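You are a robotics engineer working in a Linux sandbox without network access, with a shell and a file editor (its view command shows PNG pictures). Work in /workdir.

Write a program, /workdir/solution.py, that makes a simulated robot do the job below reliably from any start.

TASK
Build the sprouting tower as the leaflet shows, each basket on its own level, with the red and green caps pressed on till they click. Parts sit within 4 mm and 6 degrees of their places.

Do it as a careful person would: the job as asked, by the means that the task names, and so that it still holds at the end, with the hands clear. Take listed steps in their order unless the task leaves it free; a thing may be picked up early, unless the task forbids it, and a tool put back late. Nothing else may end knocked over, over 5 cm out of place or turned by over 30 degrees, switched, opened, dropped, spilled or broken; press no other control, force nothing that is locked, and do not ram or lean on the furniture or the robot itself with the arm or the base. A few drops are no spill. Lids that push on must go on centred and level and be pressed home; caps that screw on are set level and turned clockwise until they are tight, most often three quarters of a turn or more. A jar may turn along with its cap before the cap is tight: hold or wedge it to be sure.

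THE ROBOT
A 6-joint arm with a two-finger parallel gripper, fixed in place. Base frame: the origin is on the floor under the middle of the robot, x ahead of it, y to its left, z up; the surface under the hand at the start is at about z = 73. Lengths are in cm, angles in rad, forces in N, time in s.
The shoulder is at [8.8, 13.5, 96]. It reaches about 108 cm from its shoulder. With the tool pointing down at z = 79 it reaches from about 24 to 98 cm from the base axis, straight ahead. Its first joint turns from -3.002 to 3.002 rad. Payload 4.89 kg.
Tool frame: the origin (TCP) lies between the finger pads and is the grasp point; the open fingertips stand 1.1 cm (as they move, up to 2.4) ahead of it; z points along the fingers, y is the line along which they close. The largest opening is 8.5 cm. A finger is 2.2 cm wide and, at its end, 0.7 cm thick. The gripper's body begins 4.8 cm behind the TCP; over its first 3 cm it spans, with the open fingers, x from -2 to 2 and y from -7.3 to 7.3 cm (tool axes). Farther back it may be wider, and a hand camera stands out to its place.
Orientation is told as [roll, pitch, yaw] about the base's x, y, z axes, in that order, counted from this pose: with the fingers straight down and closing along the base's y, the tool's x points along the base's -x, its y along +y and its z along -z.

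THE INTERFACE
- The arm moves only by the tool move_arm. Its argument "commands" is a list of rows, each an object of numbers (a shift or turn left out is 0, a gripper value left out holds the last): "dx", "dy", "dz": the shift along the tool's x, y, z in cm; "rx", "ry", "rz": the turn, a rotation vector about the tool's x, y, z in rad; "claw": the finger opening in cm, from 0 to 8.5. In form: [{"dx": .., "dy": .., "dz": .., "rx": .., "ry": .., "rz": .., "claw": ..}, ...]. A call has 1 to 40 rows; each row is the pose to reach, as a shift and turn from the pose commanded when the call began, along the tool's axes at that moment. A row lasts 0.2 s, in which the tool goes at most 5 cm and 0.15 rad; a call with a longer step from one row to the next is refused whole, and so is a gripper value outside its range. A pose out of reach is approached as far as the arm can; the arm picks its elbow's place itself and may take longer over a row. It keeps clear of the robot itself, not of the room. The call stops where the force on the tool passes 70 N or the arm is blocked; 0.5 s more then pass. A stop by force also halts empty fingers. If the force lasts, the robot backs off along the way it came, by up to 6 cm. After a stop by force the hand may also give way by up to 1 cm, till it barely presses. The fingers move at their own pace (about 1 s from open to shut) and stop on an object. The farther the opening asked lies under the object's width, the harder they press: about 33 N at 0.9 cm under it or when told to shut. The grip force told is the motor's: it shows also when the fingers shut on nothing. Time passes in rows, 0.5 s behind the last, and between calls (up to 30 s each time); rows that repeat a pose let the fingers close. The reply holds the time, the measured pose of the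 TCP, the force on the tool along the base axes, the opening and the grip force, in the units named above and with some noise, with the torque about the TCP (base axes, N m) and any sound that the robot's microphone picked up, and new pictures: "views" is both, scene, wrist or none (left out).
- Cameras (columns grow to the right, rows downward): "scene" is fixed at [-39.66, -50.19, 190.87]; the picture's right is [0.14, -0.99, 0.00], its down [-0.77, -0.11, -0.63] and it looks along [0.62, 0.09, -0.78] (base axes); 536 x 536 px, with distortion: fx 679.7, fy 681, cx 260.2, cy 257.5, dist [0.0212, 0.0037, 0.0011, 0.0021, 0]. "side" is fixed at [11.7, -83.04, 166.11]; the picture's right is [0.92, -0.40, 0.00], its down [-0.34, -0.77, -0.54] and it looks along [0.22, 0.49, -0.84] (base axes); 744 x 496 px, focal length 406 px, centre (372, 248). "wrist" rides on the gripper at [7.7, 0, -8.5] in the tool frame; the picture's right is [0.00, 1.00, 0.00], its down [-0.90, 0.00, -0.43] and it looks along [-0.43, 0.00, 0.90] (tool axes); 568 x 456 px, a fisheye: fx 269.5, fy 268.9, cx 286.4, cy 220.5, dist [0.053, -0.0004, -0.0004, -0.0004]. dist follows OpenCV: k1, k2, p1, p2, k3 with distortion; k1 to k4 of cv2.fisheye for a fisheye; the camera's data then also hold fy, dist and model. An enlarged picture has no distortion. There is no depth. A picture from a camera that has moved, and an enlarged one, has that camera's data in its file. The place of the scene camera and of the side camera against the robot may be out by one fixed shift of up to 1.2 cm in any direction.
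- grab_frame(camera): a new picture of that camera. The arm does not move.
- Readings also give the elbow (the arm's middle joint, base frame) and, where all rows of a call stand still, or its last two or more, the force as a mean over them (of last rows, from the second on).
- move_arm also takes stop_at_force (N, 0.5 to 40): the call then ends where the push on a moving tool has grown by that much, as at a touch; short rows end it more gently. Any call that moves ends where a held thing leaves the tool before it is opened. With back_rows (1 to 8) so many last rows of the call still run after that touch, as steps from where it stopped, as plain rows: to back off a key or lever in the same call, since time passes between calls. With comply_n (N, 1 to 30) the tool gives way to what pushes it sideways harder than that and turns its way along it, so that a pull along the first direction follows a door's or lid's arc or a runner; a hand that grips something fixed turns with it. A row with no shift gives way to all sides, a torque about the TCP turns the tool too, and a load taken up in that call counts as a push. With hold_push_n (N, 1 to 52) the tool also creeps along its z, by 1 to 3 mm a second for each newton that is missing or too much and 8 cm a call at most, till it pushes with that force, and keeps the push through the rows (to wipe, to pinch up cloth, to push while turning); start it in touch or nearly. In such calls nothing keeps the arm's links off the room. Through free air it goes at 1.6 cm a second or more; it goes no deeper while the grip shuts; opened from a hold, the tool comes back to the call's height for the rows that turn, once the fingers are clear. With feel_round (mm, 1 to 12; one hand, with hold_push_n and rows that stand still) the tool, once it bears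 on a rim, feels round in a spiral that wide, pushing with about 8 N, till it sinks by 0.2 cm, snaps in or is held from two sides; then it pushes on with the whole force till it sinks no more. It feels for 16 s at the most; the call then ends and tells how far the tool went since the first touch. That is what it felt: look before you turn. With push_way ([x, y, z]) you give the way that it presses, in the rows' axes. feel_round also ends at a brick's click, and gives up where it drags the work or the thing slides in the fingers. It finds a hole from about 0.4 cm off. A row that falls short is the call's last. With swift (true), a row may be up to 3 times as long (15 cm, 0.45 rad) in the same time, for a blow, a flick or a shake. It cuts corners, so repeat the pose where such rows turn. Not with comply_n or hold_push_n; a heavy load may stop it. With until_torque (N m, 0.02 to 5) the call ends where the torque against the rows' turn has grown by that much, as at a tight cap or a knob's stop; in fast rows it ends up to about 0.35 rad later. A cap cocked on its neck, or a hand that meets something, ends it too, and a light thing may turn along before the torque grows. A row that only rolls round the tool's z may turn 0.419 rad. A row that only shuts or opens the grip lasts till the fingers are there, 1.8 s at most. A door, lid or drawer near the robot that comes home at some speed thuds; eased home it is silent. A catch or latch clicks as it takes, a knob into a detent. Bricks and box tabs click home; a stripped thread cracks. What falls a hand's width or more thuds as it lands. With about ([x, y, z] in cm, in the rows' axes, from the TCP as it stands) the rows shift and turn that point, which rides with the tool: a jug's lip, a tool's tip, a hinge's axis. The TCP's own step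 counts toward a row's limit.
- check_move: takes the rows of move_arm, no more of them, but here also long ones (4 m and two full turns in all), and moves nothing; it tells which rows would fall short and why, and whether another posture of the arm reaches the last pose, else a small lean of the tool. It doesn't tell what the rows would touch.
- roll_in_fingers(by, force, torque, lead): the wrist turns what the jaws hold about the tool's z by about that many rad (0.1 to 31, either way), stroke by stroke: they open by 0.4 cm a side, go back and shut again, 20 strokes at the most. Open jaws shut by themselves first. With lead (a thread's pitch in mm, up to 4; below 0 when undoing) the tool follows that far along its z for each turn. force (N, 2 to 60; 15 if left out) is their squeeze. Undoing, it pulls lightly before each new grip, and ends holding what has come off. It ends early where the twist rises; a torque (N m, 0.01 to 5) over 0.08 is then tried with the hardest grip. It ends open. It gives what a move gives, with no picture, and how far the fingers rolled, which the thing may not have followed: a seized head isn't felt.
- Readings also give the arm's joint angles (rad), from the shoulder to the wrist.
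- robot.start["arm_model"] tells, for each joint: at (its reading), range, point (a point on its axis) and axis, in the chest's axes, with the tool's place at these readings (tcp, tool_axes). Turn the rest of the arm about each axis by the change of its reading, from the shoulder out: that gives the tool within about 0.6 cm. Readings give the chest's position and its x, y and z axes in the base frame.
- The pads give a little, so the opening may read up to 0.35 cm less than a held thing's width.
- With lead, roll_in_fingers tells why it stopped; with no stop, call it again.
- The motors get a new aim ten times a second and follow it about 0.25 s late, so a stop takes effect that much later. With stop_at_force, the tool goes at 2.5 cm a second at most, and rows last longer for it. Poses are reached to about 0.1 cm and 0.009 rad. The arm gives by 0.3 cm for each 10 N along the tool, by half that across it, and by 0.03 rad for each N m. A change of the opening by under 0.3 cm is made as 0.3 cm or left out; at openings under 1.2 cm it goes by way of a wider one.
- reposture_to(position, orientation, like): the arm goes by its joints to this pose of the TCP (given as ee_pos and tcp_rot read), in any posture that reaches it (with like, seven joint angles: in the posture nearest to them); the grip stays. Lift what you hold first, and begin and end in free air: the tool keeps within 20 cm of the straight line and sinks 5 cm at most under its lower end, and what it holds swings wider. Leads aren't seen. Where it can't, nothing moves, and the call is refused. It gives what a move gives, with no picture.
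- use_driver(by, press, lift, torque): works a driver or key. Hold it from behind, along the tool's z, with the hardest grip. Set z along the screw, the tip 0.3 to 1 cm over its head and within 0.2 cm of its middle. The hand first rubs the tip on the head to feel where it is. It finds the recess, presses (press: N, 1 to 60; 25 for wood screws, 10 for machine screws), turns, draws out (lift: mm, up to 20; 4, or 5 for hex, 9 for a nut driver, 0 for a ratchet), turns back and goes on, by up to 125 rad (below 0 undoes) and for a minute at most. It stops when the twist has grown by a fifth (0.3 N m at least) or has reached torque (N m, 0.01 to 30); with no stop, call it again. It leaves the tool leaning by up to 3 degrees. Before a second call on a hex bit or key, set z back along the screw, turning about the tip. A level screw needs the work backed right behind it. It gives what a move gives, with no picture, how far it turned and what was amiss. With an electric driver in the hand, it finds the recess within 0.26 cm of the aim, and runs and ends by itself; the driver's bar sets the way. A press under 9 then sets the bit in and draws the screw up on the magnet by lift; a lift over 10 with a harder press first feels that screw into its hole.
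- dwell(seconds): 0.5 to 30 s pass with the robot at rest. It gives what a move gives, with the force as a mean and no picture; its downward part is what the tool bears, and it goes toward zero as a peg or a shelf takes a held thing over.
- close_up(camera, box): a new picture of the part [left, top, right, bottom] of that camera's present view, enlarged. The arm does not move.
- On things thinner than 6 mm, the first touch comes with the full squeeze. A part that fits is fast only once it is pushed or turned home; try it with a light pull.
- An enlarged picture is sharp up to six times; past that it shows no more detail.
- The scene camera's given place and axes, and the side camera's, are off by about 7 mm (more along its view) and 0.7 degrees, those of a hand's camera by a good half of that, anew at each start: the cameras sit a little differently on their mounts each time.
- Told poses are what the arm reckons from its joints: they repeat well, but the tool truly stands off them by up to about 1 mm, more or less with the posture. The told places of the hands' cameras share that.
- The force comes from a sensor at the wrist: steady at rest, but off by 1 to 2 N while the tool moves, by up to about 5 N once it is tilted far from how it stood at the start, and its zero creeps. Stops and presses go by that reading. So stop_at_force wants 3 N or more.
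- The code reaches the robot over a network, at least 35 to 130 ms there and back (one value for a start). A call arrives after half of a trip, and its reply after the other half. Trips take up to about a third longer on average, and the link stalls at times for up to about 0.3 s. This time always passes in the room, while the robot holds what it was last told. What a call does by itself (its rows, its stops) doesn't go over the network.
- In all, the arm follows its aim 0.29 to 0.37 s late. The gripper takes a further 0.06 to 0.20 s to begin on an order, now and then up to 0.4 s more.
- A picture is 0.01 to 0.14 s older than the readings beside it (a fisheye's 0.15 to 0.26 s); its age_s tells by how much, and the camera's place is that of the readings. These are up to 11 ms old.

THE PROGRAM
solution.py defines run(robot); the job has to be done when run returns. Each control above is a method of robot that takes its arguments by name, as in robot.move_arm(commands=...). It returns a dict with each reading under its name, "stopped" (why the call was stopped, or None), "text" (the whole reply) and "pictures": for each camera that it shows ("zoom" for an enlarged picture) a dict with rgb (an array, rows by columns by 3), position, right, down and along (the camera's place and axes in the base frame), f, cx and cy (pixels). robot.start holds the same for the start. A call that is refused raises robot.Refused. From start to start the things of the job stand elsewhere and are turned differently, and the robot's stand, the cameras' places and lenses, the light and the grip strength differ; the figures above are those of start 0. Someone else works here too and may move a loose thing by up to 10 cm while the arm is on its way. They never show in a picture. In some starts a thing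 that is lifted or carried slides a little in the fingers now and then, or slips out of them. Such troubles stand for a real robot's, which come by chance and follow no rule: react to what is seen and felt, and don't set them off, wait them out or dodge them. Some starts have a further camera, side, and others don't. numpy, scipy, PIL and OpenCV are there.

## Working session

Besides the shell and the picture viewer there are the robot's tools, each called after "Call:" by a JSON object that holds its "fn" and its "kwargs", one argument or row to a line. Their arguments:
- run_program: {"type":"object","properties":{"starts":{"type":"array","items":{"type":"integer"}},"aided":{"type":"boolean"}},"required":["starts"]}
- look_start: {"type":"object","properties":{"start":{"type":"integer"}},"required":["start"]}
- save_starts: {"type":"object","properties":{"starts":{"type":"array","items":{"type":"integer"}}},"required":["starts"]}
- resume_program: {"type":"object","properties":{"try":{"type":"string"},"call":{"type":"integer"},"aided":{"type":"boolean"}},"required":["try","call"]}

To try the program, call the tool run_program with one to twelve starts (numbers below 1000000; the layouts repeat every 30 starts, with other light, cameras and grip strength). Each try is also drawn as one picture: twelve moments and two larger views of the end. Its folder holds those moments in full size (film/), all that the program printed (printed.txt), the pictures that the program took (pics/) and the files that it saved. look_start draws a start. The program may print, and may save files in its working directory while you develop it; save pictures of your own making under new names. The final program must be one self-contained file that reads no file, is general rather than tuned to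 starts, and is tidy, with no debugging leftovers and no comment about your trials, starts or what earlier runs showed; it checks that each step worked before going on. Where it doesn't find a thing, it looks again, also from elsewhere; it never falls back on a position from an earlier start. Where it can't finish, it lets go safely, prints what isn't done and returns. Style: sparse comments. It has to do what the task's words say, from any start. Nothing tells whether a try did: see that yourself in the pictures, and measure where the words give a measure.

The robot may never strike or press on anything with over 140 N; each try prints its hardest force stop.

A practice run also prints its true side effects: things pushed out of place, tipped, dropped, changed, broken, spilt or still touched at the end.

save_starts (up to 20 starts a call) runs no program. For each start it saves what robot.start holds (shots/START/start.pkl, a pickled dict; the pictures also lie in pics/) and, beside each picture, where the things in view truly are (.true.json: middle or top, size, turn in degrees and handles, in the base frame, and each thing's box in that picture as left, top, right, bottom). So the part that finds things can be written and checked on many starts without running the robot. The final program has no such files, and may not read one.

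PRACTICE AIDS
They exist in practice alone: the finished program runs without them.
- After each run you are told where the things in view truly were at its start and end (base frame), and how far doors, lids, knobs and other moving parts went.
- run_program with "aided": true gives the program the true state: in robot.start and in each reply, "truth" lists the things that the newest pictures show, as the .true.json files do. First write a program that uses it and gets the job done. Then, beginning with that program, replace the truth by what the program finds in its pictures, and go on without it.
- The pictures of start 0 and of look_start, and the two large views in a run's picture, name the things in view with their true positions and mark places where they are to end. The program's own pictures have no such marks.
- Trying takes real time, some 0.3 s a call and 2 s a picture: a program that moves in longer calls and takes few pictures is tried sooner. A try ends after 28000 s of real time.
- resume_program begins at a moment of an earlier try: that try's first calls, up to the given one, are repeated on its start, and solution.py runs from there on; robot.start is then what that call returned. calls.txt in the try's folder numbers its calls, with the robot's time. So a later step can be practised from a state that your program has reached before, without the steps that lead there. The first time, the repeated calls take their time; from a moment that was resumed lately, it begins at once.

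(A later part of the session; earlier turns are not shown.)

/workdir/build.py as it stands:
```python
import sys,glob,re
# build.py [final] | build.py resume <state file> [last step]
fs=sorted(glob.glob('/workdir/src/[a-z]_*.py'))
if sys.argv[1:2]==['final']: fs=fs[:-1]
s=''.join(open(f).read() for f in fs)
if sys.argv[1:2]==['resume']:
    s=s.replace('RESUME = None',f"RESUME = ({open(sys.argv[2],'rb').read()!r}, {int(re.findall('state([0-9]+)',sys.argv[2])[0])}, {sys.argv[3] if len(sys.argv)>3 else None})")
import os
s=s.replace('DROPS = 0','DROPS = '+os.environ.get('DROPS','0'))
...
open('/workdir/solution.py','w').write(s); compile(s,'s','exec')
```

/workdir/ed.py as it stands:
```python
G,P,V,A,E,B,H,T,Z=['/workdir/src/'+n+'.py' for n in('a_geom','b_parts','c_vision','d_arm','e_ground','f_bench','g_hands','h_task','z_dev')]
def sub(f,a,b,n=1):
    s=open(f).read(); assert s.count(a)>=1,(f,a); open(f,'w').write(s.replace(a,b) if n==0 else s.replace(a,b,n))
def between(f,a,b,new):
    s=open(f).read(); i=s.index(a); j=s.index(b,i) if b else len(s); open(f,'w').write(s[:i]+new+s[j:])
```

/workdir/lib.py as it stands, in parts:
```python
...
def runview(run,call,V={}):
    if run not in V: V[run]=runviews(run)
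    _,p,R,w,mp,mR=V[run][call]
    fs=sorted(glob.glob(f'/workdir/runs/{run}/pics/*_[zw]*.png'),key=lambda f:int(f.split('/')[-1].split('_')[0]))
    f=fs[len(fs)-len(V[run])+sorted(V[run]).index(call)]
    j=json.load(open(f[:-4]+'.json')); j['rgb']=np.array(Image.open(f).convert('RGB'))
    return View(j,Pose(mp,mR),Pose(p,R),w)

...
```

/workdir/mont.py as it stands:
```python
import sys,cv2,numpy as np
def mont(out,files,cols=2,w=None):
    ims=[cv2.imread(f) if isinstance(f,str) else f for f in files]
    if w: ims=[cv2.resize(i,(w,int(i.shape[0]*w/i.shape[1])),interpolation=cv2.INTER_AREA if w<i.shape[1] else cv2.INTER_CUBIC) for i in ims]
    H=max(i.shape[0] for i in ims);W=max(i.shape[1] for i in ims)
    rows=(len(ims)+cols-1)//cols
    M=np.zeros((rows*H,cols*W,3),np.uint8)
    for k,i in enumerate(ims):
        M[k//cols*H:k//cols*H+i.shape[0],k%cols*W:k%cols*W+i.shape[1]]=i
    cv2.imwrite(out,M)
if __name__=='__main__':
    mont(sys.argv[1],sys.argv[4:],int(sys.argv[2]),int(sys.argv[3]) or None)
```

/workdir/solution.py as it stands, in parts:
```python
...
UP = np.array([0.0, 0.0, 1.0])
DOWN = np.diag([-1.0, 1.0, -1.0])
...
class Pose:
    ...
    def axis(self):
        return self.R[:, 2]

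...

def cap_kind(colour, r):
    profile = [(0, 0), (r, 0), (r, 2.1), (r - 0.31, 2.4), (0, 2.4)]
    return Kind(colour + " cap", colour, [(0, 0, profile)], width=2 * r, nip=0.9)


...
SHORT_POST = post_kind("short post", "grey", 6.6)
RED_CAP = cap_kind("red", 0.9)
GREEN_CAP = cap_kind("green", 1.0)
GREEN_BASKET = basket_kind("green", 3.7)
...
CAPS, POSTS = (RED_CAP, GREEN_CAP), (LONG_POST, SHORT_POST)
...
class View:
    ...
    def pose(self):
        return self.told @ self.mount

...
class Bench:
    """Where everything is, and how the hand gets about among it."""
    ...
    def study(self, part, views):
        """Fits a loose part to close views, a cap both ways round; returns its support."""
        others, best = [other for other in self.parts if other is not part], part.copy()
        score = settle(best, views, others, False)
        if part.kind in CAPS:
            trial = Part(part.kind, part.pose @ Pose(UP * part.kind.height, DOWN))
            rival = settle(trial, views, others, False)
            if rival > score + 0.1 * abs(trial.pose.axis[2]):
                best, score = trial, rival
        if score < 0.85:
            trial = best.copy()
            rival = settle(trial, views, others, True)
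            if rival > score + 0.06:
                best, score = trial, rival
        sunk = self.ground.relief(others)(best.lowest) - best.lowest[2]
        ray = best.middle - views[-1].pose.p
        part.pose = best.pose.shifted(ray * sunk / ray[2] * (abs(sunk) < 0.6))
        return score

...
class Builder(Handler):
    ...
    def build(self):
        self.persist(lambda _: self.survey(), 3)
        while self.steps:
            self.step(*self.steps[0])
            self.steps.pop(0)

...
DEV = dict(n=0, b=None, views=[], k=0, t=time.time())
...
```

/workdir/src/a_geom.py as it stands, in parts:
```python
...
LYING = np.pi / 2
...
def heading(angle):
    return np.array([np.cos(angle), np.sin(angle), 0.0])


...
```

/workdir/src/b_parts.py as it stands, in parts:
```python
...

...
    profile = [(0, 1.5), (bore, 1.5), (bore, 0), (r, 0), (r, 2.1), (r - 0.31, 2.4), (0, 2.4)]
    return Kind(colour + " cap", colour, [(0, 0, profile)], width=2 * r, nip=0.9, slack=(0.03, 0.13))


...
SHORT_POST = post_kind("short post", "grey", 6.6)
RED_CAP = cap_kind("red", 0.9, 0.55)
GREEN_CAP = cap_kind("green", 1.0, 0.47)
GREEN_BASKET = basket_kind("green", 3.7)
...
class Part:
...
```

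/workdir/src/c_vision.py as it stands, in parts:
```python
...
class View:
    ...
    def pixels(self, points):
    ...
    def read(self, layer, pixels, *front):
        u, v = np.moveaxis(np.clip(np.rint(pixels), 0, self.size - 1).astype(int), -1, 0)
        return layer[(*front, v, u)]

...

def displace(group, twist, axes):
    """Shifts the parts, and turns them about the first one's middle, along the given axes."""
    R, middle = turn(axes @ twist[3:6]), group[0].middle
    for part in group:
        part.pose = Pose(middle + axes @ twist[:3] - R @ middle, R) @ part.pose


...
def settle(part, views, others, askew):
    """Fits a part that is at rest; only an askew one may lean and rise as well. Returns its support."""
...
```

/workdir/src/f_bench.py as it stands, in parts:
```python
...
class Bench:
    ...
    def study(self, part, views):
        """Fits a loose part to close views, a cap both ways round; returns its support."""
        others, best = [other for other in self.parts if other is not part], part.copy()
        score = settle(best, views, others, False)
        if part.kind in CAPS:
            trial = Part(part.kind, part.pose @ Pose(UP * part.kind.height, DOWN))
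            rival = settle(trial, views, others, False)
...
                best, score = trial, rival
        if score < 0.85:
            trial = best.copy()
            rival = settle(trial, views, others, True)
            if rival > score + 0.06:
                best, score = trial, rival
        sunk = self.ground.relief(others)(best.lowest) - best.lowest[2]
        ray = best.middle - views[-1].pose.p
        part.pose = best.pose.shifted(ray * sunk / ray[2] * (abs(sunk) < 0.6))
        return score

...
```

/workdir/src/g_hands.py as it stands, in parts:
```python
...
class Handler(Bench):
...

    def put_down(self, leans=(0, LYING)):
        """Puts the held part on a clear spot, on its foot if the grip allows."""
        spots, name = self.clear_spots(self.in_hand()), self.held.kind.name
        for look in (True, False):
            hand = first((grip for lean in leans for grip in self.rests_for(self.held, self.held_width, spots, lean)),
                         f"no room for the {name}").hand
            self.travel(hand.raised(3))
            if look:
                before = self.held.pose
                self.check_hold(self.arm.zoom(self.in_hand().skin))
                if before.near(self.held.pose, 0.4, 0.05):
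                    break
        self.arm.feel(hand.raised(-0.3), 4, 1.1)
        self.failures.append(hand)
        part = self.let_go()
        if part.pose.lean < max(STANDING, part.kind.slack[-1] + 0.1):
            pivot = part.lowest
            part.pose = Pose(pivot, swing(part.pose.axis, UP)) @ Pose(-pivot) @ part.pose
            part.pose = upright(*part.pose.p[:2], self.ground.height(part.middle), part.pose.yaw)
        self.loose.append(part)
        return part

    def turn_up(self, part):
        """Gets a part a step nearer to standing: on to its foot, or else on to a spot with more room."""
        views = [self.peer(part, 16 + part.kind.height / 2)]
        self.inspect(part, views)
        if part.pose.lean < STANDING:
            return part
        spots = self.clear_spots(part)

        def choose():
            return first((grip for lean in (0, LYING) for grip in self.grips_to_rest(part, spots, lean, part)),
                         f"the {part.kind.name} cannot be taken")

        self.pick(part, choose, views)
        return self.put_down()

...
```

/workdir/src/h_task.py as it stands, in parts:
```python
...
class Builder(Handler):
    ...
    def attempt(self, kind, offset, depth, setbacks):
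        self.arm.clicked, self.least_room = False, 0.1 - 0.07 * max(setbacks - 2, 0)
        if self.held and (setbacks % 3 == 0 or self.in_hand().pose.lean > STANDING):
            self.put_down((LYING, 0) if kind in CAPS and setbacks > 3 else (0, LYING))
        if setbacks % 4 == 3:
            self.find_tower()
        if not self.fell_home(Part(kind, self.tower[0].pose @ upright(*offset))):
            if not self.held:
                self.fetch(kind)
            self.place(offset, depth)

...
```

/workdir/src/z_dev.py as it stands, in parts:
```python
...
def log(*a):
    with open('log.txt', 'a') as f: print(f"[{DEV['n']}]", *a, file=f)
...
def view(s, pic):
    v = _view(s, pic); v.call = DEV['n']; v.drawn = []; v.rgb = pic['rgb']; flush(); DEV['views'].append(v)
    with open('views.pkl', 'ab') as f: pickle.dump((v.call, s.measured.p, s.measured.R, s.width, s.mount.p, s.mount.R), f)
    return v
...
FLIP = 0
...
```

View /workdir/tmp/m.png

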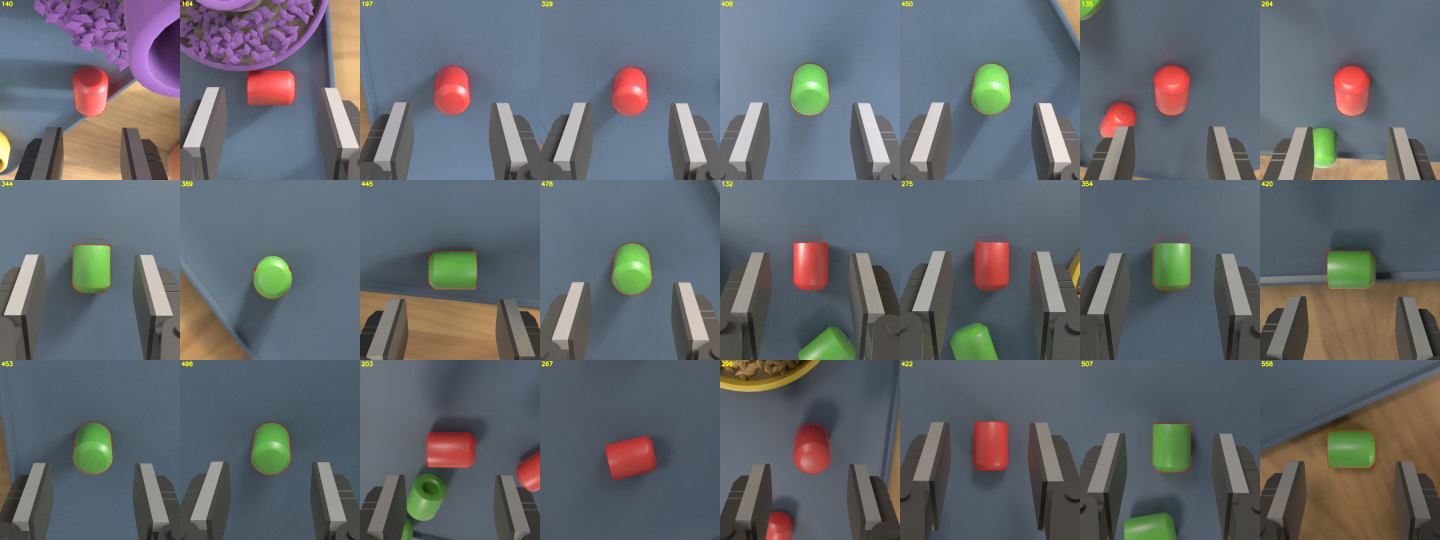

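Call:
{"fn": "resume_program", "kwargs": {
  "try": "runs/018_start14",
  "call": 440
}}

```text
start 14: the program ran to its end; ended at 914 s after 44 calls; force stops 0; side effects: none; picture: runs/019_start14/film.png
truly, at the start (base frame, cm): sprouting tower base middle [36.6, -31.0, 75.3], turned 71.0 degrees; wheatgrass basket middle [16.0, -68.2, 76.3], turned -152.0 degrees; long post middle [48.6, -8.3, 79.1], turned -137.0 degrees; long post middle [52.4, -12.3, 79.1], turned -137.0 degrees; long post middle [52.6, -4.5, 79.1], turned -137.0 degrees; sprouting dish middle [65.7, -0.2, 74.6], turned -137.0 degrees; red cabbage basket middle [18.7, -45.5, 76.3], turned 96.0 degrees; short post middle [83.2, -11.4, 78.0], turned -137.0 degrees; short post middle [79.4, -7.4, 78.0], turned -137.0 degrees; short post middle [79.2, -15.2, 78.0], turned -137.0 degrees; sprouting dish middle [66.5, -20.0, 74.6], turned -137.0 degrees; wheat grain basket middle [33.2, -56.6, 76.3], turned -62.0 degrees; clear dome middle [5.8, -57.0, 77.7], turned -135.0 degrees; siphon cap middle [28.2, -50.7, 74.4], turned -129.0 degrees; siphon cap middle [19.0, -58.3, 74.4], turned 153.0 degrees; post cap middle [9.6, -49.8, 74.5], turned 21.0 degrees
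truly, at the end (base frame, cm): sprouting tower base middle [36.6, -31.0, 75.3], turned 71.0 degrees; wheatgrass basket middle [36.6, -31.0, 77.2], turned -156.0 degrees; long post middle [41.9, -26.3, 81.8], turned -171.0 degrees; long post middle [38.0, -38.0, 81.8], turned -110.0 degrees; long post middle [29.8, -28.7, 81.8], turned -140.0 degrees; sprouting dish middle [36.9, -32.3, 86.1], turned -169.0 degrees; red cabbage basket middle [36.6, -31.0, 88.2], turned 92.0 degrees; short post middle [38.0, -38.0, 90.5], turned -96.0 degrees; short post middle [42.0, -26.3, 90.5], turned -140.0 degrees; short post middle [29.8, -28.7, 90.5], turned 175.0 degrees; sprouting dish middle [36.9, -32.3, 93.7], turned -168.0 degrees; wheat grain basket middle [36.6, -31.0, 95.8], turned -51.0 degrees; clear dome middle [36.7, -31.0, 97.2], turned -123.0 degrees; siphon cap middle [36.6, -31.1, 86.6], turned 116.0 degrees; siphon cap middle [36.6, -31.0, 94.2], turned -168.0 degrees; post cap middle [42.0, -26.3, 94.8], turned 50.0 degrees
real 1226 steps done 17
```

```bash
cd /workdir; python - <<'EOF'
from ed import *
sub(P,'''    profile = [(0, 0), (r, 0), (r, 2.1)''','''    profile = [(0, 1.5), (bore, 1.5), (bore, 0), (r, 0), (r, 2.1)''')
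sub(P,'def cap_kind(colour, r):','def cap_kind(colour, r, bore):')
sub(P,'cap_kind("red", 0.9)','cap_kind("red", 0.9, 0.55)')
sub(P,'cap_kind("green", 1.0)','cap_kind("green", 1.0, 0.47)')
sub(B,'''            if rival > score + 0.1 * abs(trial.pose.axis[2]):''','''            if rival > score + 0.02 * abs(trial.pose.axis[2]):''')
sub(Z,'''RESUME = None''','''FLIP = 0
_study = Bench.study
def study(s, part, views):
    r = _study(s, part, views)
    if FLIP and part.kind in CAPS and not DEV.get('stood'):
        if part.pose.lean < .5: DEV['stood'] = 1
        elif part.pose.lean > 2.7: DEV['stood'] = 1
        else: part.pose = part.pose @ Pose(UP * part.kind.height, DOWN)
    return r
Bench.study = study
RESUME = None''')
sub('/workdir/build.py',"open('/workdir/solution.py','w')","s=s.replace('FLIP = 0','FLIP = '+os.environ.get('FLIP','0'))\nopen('/workdir/solution.py','w')")
EOF
FLIP=1 python build.py resume runs/018_start14/state0440.pkl
```

```text
(no output)
```

Call:
{"fn": "resume_program", "kwargs": {
  "try": "runs/018_start14",
  "call": 440
}}

```text
start 14: the program ran to its end; ended at 1437 s after 227 calls; force stops 0; side effects: none; picture: runs/020_start14/film.png
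truly, at the start (base frame, cm): sprouting tower base middle [36.6, -31.0, 75.3], turned 71.0 degrees; wheatgrass basket middle [16.0, -68.2, 76.3], turned -152.0 degrees; long post middle [48.6, -8.3, 79.1], turned -137.0 degrees; long post middle [52.4, -12.3, 79.1], turned -137.0 degrees; long post middle [52.6, -4.5, 79.1], turned -137.0 degrees; sprouting dish middle [65.7, -0.2, 74.6], turned -137.0 degrees; red cabbage basket middle [18.7, -45.5, 76.3], turned 96.0 degrees; short post middle [83.2, -11.4, 78.0], turned -137.0 degrees; short post middle [79.4, -7.4, 78.0], turned -137.0 degrees; short post middle [79.2, -15.2, 78.0], turned -137.0 degrees; sprouting dish middle [66.5, -20.0, 74.6], turned -137.0 degrees; wheat grain basket middle [33.2, -56.6, 76.3], turned -62.0 degrees; clear dome middle [5.8, -57.0, 77.7], turned -135.0 degrees; siphon cap middle [28.2, -50.7, 74.4], turned -129.0 degrees; siphon cap middle [19.0, -58.3, 74.4], turned 153.0 degrees; post cap middle [9.6, -49.8, 74.5], turned 21.0 degrees
truly, at the end (base frame, cm): sprouting tower base middle [36.6, -31.0, 75.3], turned 71.0 degrees; wheatgrass basket middle [36.6, -31.0, 77.2], turned -156.0 degrees; long post middle [41.9, -26.3, 81.8], turned -168.0 degrees; long post middle [38.0, -38.0, 81.8], turned -110.0 degrees; long post middle [29.9, -28.8, 81.8], turned -143.0 degrees; sprouting dish middle [36.8, -32.3, 86.1], turned -168.0 degrees; red cabbage basket middle [36.5, -31.0, 88.2], turned 92.0 degrees; short post middle [38.0, -38.0, 90.5], turned -101.0 degrees; short post middle [41.9, -26.4, 90.5], turned -139.0 degrees; short post middle [29.9, -28.8, 90.5], turned 176.0 degrees; sprouting dish middle [36.8, -32.4, 93.7], turned -169.0 degrees; wheat grain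 basket middle [36.5, -31.1, 95.8], turned -51.0 degrees; clear dome middle [36.6, -31.1, 97.2], turned -123.0 degrees; post cap middle [41.9, -26.4, 94.8], turned 51.0 degrees; post cap middle [23.5, -56.0, 74.7], turned -154.0 degrees; post cap middle [29.9, -28.8, 94.8], turned 26.0 degrees
[474] TROUBLE in place the green cap did not go on to its seat
[483] TROUBLE in place the green cap did not go on to its seat
[492] TROUBLE in place the green cap did not go on to its seat
[503] found tower [ 36.52 -31.12  73.  ] 0.721
[519] TROUBLE in place the green cap did not go on to its seat
[527] TROUBLE in place the green cap did not go on to its seat
[535] TROUBLE in place the green cap did not go on to its seat
[559] TROUBLE in place the green cap did not go on to its seat
[565] found tower [ 36.53 -31.13  73.  ] 0.722
[572] TROUBLE in place the green cap did not go on to its seat
[580] TROUBLE in place the green cap did not go on to its seat
[594] TROUBLE in pick the green cap cannot be taken
[638] TROUBLE in place the green cap did not go on to its seat
[643] found tower [ 36.58 -31.12  73.  ] 0.724
[651] found tower [ 36.57 -31.12  73.  ] 0.723
[658] TROUBLE in place the green cap did not go on to its seat
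Stopped: the green cap did not go on to its seat. Not done: green cap.
real 1917 steps done None
```

```bash
cd /workdir; grep -E "study|picked|TROUBLE|check_hold|sits" runs/020_start14/log.txt | cut -c1-110 | head -70
```

```text
[443]  fit study green cap 1 0.60 [ 28.31 -63.5   74.53] d [-0.21 -0.09  0.01] [-0.   0.   1.9] view 443
[443]  fit study green cap 1 0.95 [ 26.91 -65.46  74.53] d [0.21 0.01 0.  ] [ 0.  -0.   1.8] view 443
[449]  fit study green cap 1 0.52 [ 28.27 -63.56  74.5 ] d [ 0.07 -0.    0.  ] [-0.   0.   0.1] view 449
[449]  fit study green cap 1 0.83 [ 26.87 -65.52  74.5 ] d [-0.07 -0.    0.  ] [-0. -0.  0.] view 449
[449]  fit study green cap 1 0.95 [ 26.89 -65.49  74.46] d [ 0.03  0.   -0.05] [ 0.  -2.9 -0.1] view 449
[453] picked green cap posture [-1.58 76.59 79.38  0.51  0.33 -0.53] stretch 68
[456]  fit check_hold green cap 1 0.48 [ 29.75 -64.18  76.6 ] d [ 0.1   0.02 -0.05] [-0.  1.  0.] view 456
[456]  fit check_hold green cap 1 0.55 [ 29.94 -64.14  76.61] d [ 0.19 -0.11 -0.17] [ 0.   1.1 -0. ] view 456
[464]  fit study green cap 1 0.88 [ 29.48 -64.17  73.57] d [-0.45 -0.02  0.07] [ 0. -0.  0.] view 464
[464]  fit study green cap 1 0.86 [ 29.53 -64.04  75.9 ] d [-0.4   0.11  0.  ] [-0. -0. -0.] view 464
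[468] picked green cap posture [-1.42 67.04 79.86  0.    0.   -0.42] stretch 58
[471]  fit check_hold green cap 1 0.88 [ 37.77 -37.89  97.73] d [ 0.11 -0.06 -0.18] [ 0.  2. -0.] view 471
[474] TROUBLE in place the green cap did not go on to its seat
[479]  fit check_hold green cap 1 0.79 [ 38.04 -38.01  97.7 ] d [ 0.05  0.   -0.04] [-0.1  0.6  0. ] view 479
[483] TROUBLE in place the green cap did not go on to its seat
[488]  fit check_hold green cap 1 0.90 [ 38.03 -37.96  97.67] d [ 0. -0.  0.] [-0.  -0.1  0. ] view 488
[492] TROUBLE in place the green cap did not go on to its seat
[496]  fit check_hold green cap 1 0.90 [ 31.37 -54.08  76.61] d [-0.02  0.01 -0.06] [-0.  -0.6 -0. ] view 496
[508]  fit study green cap 1 0.89 [ 31.46 -54.07  73.56] d [-0.1   0.01  0.06] [-0. -0.  0.] view 508
[508]  fit study green cap 1 0.91 [ 31.58 -54.01  75.88] d [ 0.02  0.07 -0.02] [-0. -0.  0.] view 508
[512] picked green cap posture [-1.36 58.23 79.85  0.    0.   -1.26] stretch 49
[515]  fit check_hold green cap 1 0.90 [ 37.79 -38.01  97.72] d [ 0.1  -0.11 -0.22] [-0.   1.7 -0. ] view 515
[519] TROUBLE in place the green cap did not go on to its seat
[523]  fit check_hold green cap 1 0.90 [ 37.9  -38.1   97.63] d [ 0.03 -0.02 -0.03] [-0.   0.4 -0. ] view 523
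[527] TROUBLE in place the green cap did not go on to its seat
[531]  fit check_hold green cap 1 0.89 [ 37.95 -38.06  97.62] d [-0.01  0.01  0.  ] [-0.  -0.4 -0. ] view 531
[535] TROUBLE in place the green cap did not go on to its seat
[539]  fit check_hold green cap 1 0.92 [ 23.54 -56.17  76.59] d [-0.    0.   -0.02] [-0.  -0.3 -0. ] view 539
[547]  fit study green cap 1 0.93 [ 23.67 -56.22  73.57] d [ 0.13 -0.06  0.07] [ 0. -0.  0.] view 547
[547]  fit study green cap 1 0.93 [ 23.6  -56.1   75.89] d [ 0.07  0.05 -0.01] [-0.  0.  0.] view 547
[551] picked green cap posture [-1.5  57.4  79.84 -0.    0.    0.45] stretch 48
[555]  fit check_hold green cap 1 0.73 [ 37.97 -38.25  97.79] d [ 0.16 -0.06 -0.22] [-0.1  2.8 -0. ] view 555
[559] TROUBLE in place the green cap did not go on to its seat
[568]  fit check_hold green cap 1 0.74 [ 37.89 -38.15  97.62] d [ 0.    0.02 -0.03] [-0.  -0.4 -0. ] view 568
[572] TROUBLE in place the green cap did not go on to its seat
[576]  fit check_hold green cap 1 0.74 [ 38.   -38.15  97.65] d [ 0.01  0.01 -0.01] [-0.  -0.3  0. ] view 576
[580] TROUBLE in place the green cap did not go on to its seat
[585]  fit check_hold green cap 1 0.91 [ 31.63 -54.09  76.44] d [ 0.   -0.01 -0.03] [-0.  -0.2  0. ] view 585
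[594]  fit study green cap 1 0.92 [ 31.87 -53.98  73.57] d [0.21 0.1  0.07] [-0.  0.  0.] view 594
[594]  fit study green cap 1 0.94 [ 31.77 -54.06  75.89] d [ 0.11  0.01 -0.01] [-0.  0. -0.] view 594
[594] TROUBLE in pick the green cap cannot be taken
[597]  fit study green cap 1 0.95 [ 31.68 -54.09  75.86] d [ 0.07 -0.06 -0.04] [-0.  0.  0.] view 597
[597]  fit study green cap 1 0.95 [ 31.69 -54.12  73.53] d [-0.08  0.04  0.03] [ 0.  0. -0.] view 597
[605]  fit study green cap 1 0.95 [ 31.68 -54.11  75.77] d [-0.02  0.01 -0.13] [ 0. -0.  0.] view 605
[605]  fit study green cap 1 0.98 [ 31.68 -54.11  73.58] d [ 0.02 -0.01  0.08] [-0. -0. -0.] view 605
[612]  fit study green cap 1 0.91 [ 31.78 -53.91  73.57] d [ 0.22 -0.05  0.07] [ 0.  0. -0.] view 612
[612]  fit study green cap 1 0.91 [ 31.74 -54.04  75.89] d [-0.08  0.04 -0.01] [ 0. -0. -0.] view 612
[616] picked green cap posture [-1.35 58.17 79.49 -0.   -0.    2.71] stretch 49
[619]  fit check_hold green cap 1 0.89 [ 31.54 -54.2   76.72] d [ 0.09  0.   -0.2 ] [0.  1.5 0. ] view 619
[627]  fit study green cap 1 0.91 [ 31.5  -54.09  73.56] d [-0.04  0.09  0.06] [-0.  0. -0.] view 627
[627]  fit study green cap 1 0.92 [ 31.43 -54.2   75.89] d [-0.11 -0.02 -0.01] [-0.  0. -0.] view 627
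[631] picked green cap posture [-1.36 58.25 79.84 -0.   -0.    2.4 ] stretch 49
[634]  fit check_hold green cap 1 0.93 [ 37.9  -38.02  97.77] d [ 0.09 -0.02 -0.18] [-0.1  2.   0. ] view 634
[638] TROUBLE in place the green cap did not go on to its seat
[646]  fit check_hold green cap 1 0.72 [ 37.96 -38.12  97.61] d [ 0.07  0.05 -0.07] [-0.   0.6  0. ] view 646
[654]  fit check_hold green cap 1 0.74 [ 38.02 -38.1   97.65] d [-0.   -0.02 -0.03] [-0.  -0.4  0. ] view 654
[658] TROUBLE in place the green cap did not go on to its seat
[663]  fit check_hold green cap 1 0.88 [ 23.5  -56.11  76.58] d [-0.01 -0.    0.02] [-0.  -0.4  0. ] view 663
```

```bash
cd /workdir; python - <<'EOF'
import re,glob,os
from mont import mont
r='020_start14'
c=sorted({int(m) for m in re.findall(r'fit study \w+ cap.*view (\d+)',open(f'/workdir/runs/{r}/log.txt').read())})
print(c)
mont('/workdir/tmp/m.png',[f'/workdir/runs/{r}/o{k:04d}.jpg' for k in c][:12],6,240)
EOF
```

```text
[443, 449, 464, 508, 547, 594, 597, 605, 612, 627]
```

View /workdir/tmp/m.png

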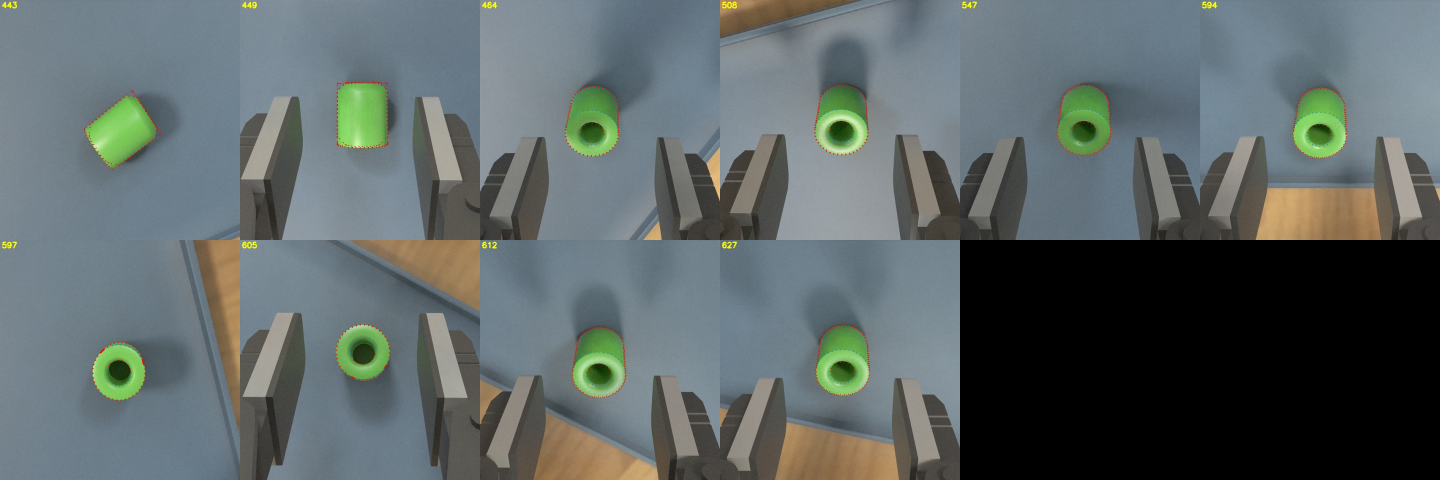

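```bash
cd /workdir; python - <<'EOF'
from ed import *
sub(P,'''    profile = [(0, 1.5), (bore, 1.5), (bore, 0), (r, 0), (r, 2.1)''','''    profile = [(0, 0), (r, 0), (r, 2.1)''')
sub(P,'def cap_kind(colour, r, bore):','def cap_kind(colour, r):')
sub(P,'cap_kind("red", 0.9, 0.55)','cap_kind("red", 0.9)')
sub(P,'cap_kind("green", 1.0, 0.47)','cap_kind("green", 1.0)')
sub(V,'''def displace(group''','''def bore_shade(cap, view):
    """The brightness in the middle of a standing cap's upper end against that near its rim."""
    top, ring = cap.middle + UP * cap.kind.height / 2, np.array([heading(k * np.pi / 8) for k in range(16)])
    middle, rim = (np.median(view.read(view.image.max(-1), view.pixels(top + r * ring))) for r in (0.17, cap.kind.radius - 0.22))
    return middle / rim


def displace(group''')
EOF
cat > f2.py <<'EOF'
from lib import *
for r in ['020_start14','018_start14','018_start15','018_start16','018_start17','014_start11','014_start12','012_start8','011_start4','011_start5','011_start7']:
    o={}; 
    for m in re.finditer(r'fit study (\w+) cap 1 (\S+) \[(.*?)\].*view (\d+)',open(f'runs/{r}/log.txt').read()):
        p=np.array(m[3].split(),float)
        if abs(p[2]-73.5)<.15 and int(m[4]) not in o:
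            try: o[int(m[4])]=f'{m[1][0]}{bore_shade(Part(RED_CAP if m[1]=="red" else GREEN_CAP,Pose(p)),runview(r,int(m[4]))):.2f}'
            except Exception as e: o[int(m[4])]=repr(e)[:30]
    print(r,' '.join(o.values()))
EOF
timeout 500 python f2.py
```

```text
020_start14 g0.39 g0.26 g0.51 g0.49 g0.16 g0.18 g0.35 g0.47
018_start14 r0.99 r1.12 g0.94 g1.12
018_start15 r1.04 r1.11 g1.00 g1.10 g1.02
018_start16 r1.07 r1.08 g1.08 g1.08 g1.02 g1.11
018_start17 r1.05 r1.07 g1.00 g1.03 g1.11
014_start11 r1.11 r1.09 r1.06 g1.10 g1.06 g1.11 g1.03 g1.04
014_start12 r1.16 r1.17
012_start8 r1.15 r1.09 r1.10 r1.13 g1.16 g1.11 g1.12
011_start4 r1.25 r1.25 r1.08 g1.06 g1.28 g1.22 g1.21
011_start5 r1.02 r1.11 g1.00 g1.06 g1.01
011_start7 r1.08 r1.00 g1.04 g0.98 g0.98
```

```bash
cd /workdir; python - <<'EOF'
from ed import *
between(V,'def bore_shade','def displace(group','''def shows_bore(cap, view):
    """Whether the upper end of a standing cap is dark in its middle."""
    top, ring = cap.middle + UP * cap.kind.height / 2, np.array([heading(k * np.pi / 8) for k in range(16)])
    middle, rim = (np.median(view.read(view.image.max(-1), view.pixels(top + radius * ring)))
                   for radius in (0.17, cap.kind.radius - 0.22))
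    return middle < 0.72 * rim


''')
sub(B,'''            rival = settle(trial, views, others, False)
            if rival > score + 0.02 * abs(trial.pose.axis[2]):
''','''            rival, rise = settle(trial, views, others, False), trial.pose.axis[2]
            if (rival > score) if abs(rise) < 0.9 else (shows_bore(best, views[-1]) == (rise < 0)):
''')
sub(T,'''self.put_down((LYING, 0) if kind in CAPS and setbacks > 3 else (0, LYING))''','self.put_down()')
sub(H,'def put_down(self, leans=(0, LYING)):','def put_down(self):')
sub(H,'for lean in leans for grip in self.rests_for','for lean in (0, LYING) for grip in self.rests_for')
EOF
FLIP=1 python build.py resume runs/018_start14/state0440.pkl
```

```text
(no output)
```

Call:
{"fn": "resume_program", "kwargs": {
  "try": "runs/018_start14",
  "call": 440
}}

```text
start 14: the program ran to its end; ended at 997 s after 95 calls; force stops 0; side effects: none; picture: runs/021_start14/film.png
truly, at the start (base frame, cm): sprouting tower base middle [36.6, -31.0, 75.3], turned 71.0 degrees; wheatgrass basket middle [16.0, -68.2, 76.3], turned -152.0 degrees; long post middle [48.6, -8.3, 79.1], turned -137.0 degrees; long post middle [52.4, -12.3, 79.1], turned -137.0 degrees; long post middle [52.6, -4.5, 79.1], turned -137.0 degrees; sprouting dish middle [65.7, -0.2, 74.6], turned -137.0 degrees; red cabbage basket middle [18.7, -45.5, 76.3], turned 96.0 degrees; short post middle [83.2, -11.4, 78.0], turned -137.0 degrees; short post middle [79.4, -7.4, 78.0], turned -137.0 degrees; short post middle [79.2, -15.2, 78.0], turned -137.0 degrees; sprouting dish middle [66.5, -20.0, 74.6], turned -137.0 degrees; wheat grain basket middle [33.2, -56.6, 76.3], turned -62.0 degrees; clear dome middle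 [5.8, -57.0, 77.7], turned -135.0 degrees; siphon cap middle [28.2, -50.7, 74.4], turned -129.0 degrees; siphon cap middle [19.0, -58.3, 74.4], turned 153.0 degrees; post cap middle [9.6, -49.8, 74.5], turned 21.0 degrees
truly, at the end (base frame, cm): sprouting tower base middle [36.6, -31.0, 75.3], turned 71.0 degrees; wheatgrass basket middle [36.6, -31.0, 77.2], turned -156.0 degrees; long post middle [41.9, -26.3, 81.8], turned -171.0 degrees; long post middle [38.0, -38.0, 81.8], turned -110.0 degrees; long post middle [29.8, -28.7, 81.8], turned -140.0 degrees; sprouting dish middle [36.9, -32.3, 86.1], turned -169.0 degrees; red cabbage basket middle [36.6, -31.0, 88.2], turned 92.0 degrees; short post middle [38.0, -37.9, 90.5], turned -96.0 degrees; short post middle [42.0, -26.3, 90.5], turned -140.0 degrees; short post middle [29.8, -28.7, 90.5], turned 175.0 degrees; sprouting dish middle [36.9, -32.3, 93.7], turned -168.0 degrees; wheat grain basket middle [36.6, -31.0, 95.8], turned -51.0 degrees; clear dome middle [36.7, -31.0, 97.2], turned -123.0 degrees; post cap middle [42.0, -26.3, 94.8], turned 50.0 degrees; post cap middle [38.0, -37.9, 94.8], turned -106.0 degrees; post cap middle [29.8, -28.7, 94.8], turned 25.0 degrees
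[467] TROUBLE in pick the green cap cannot be taken
real 256 steps done 17
```

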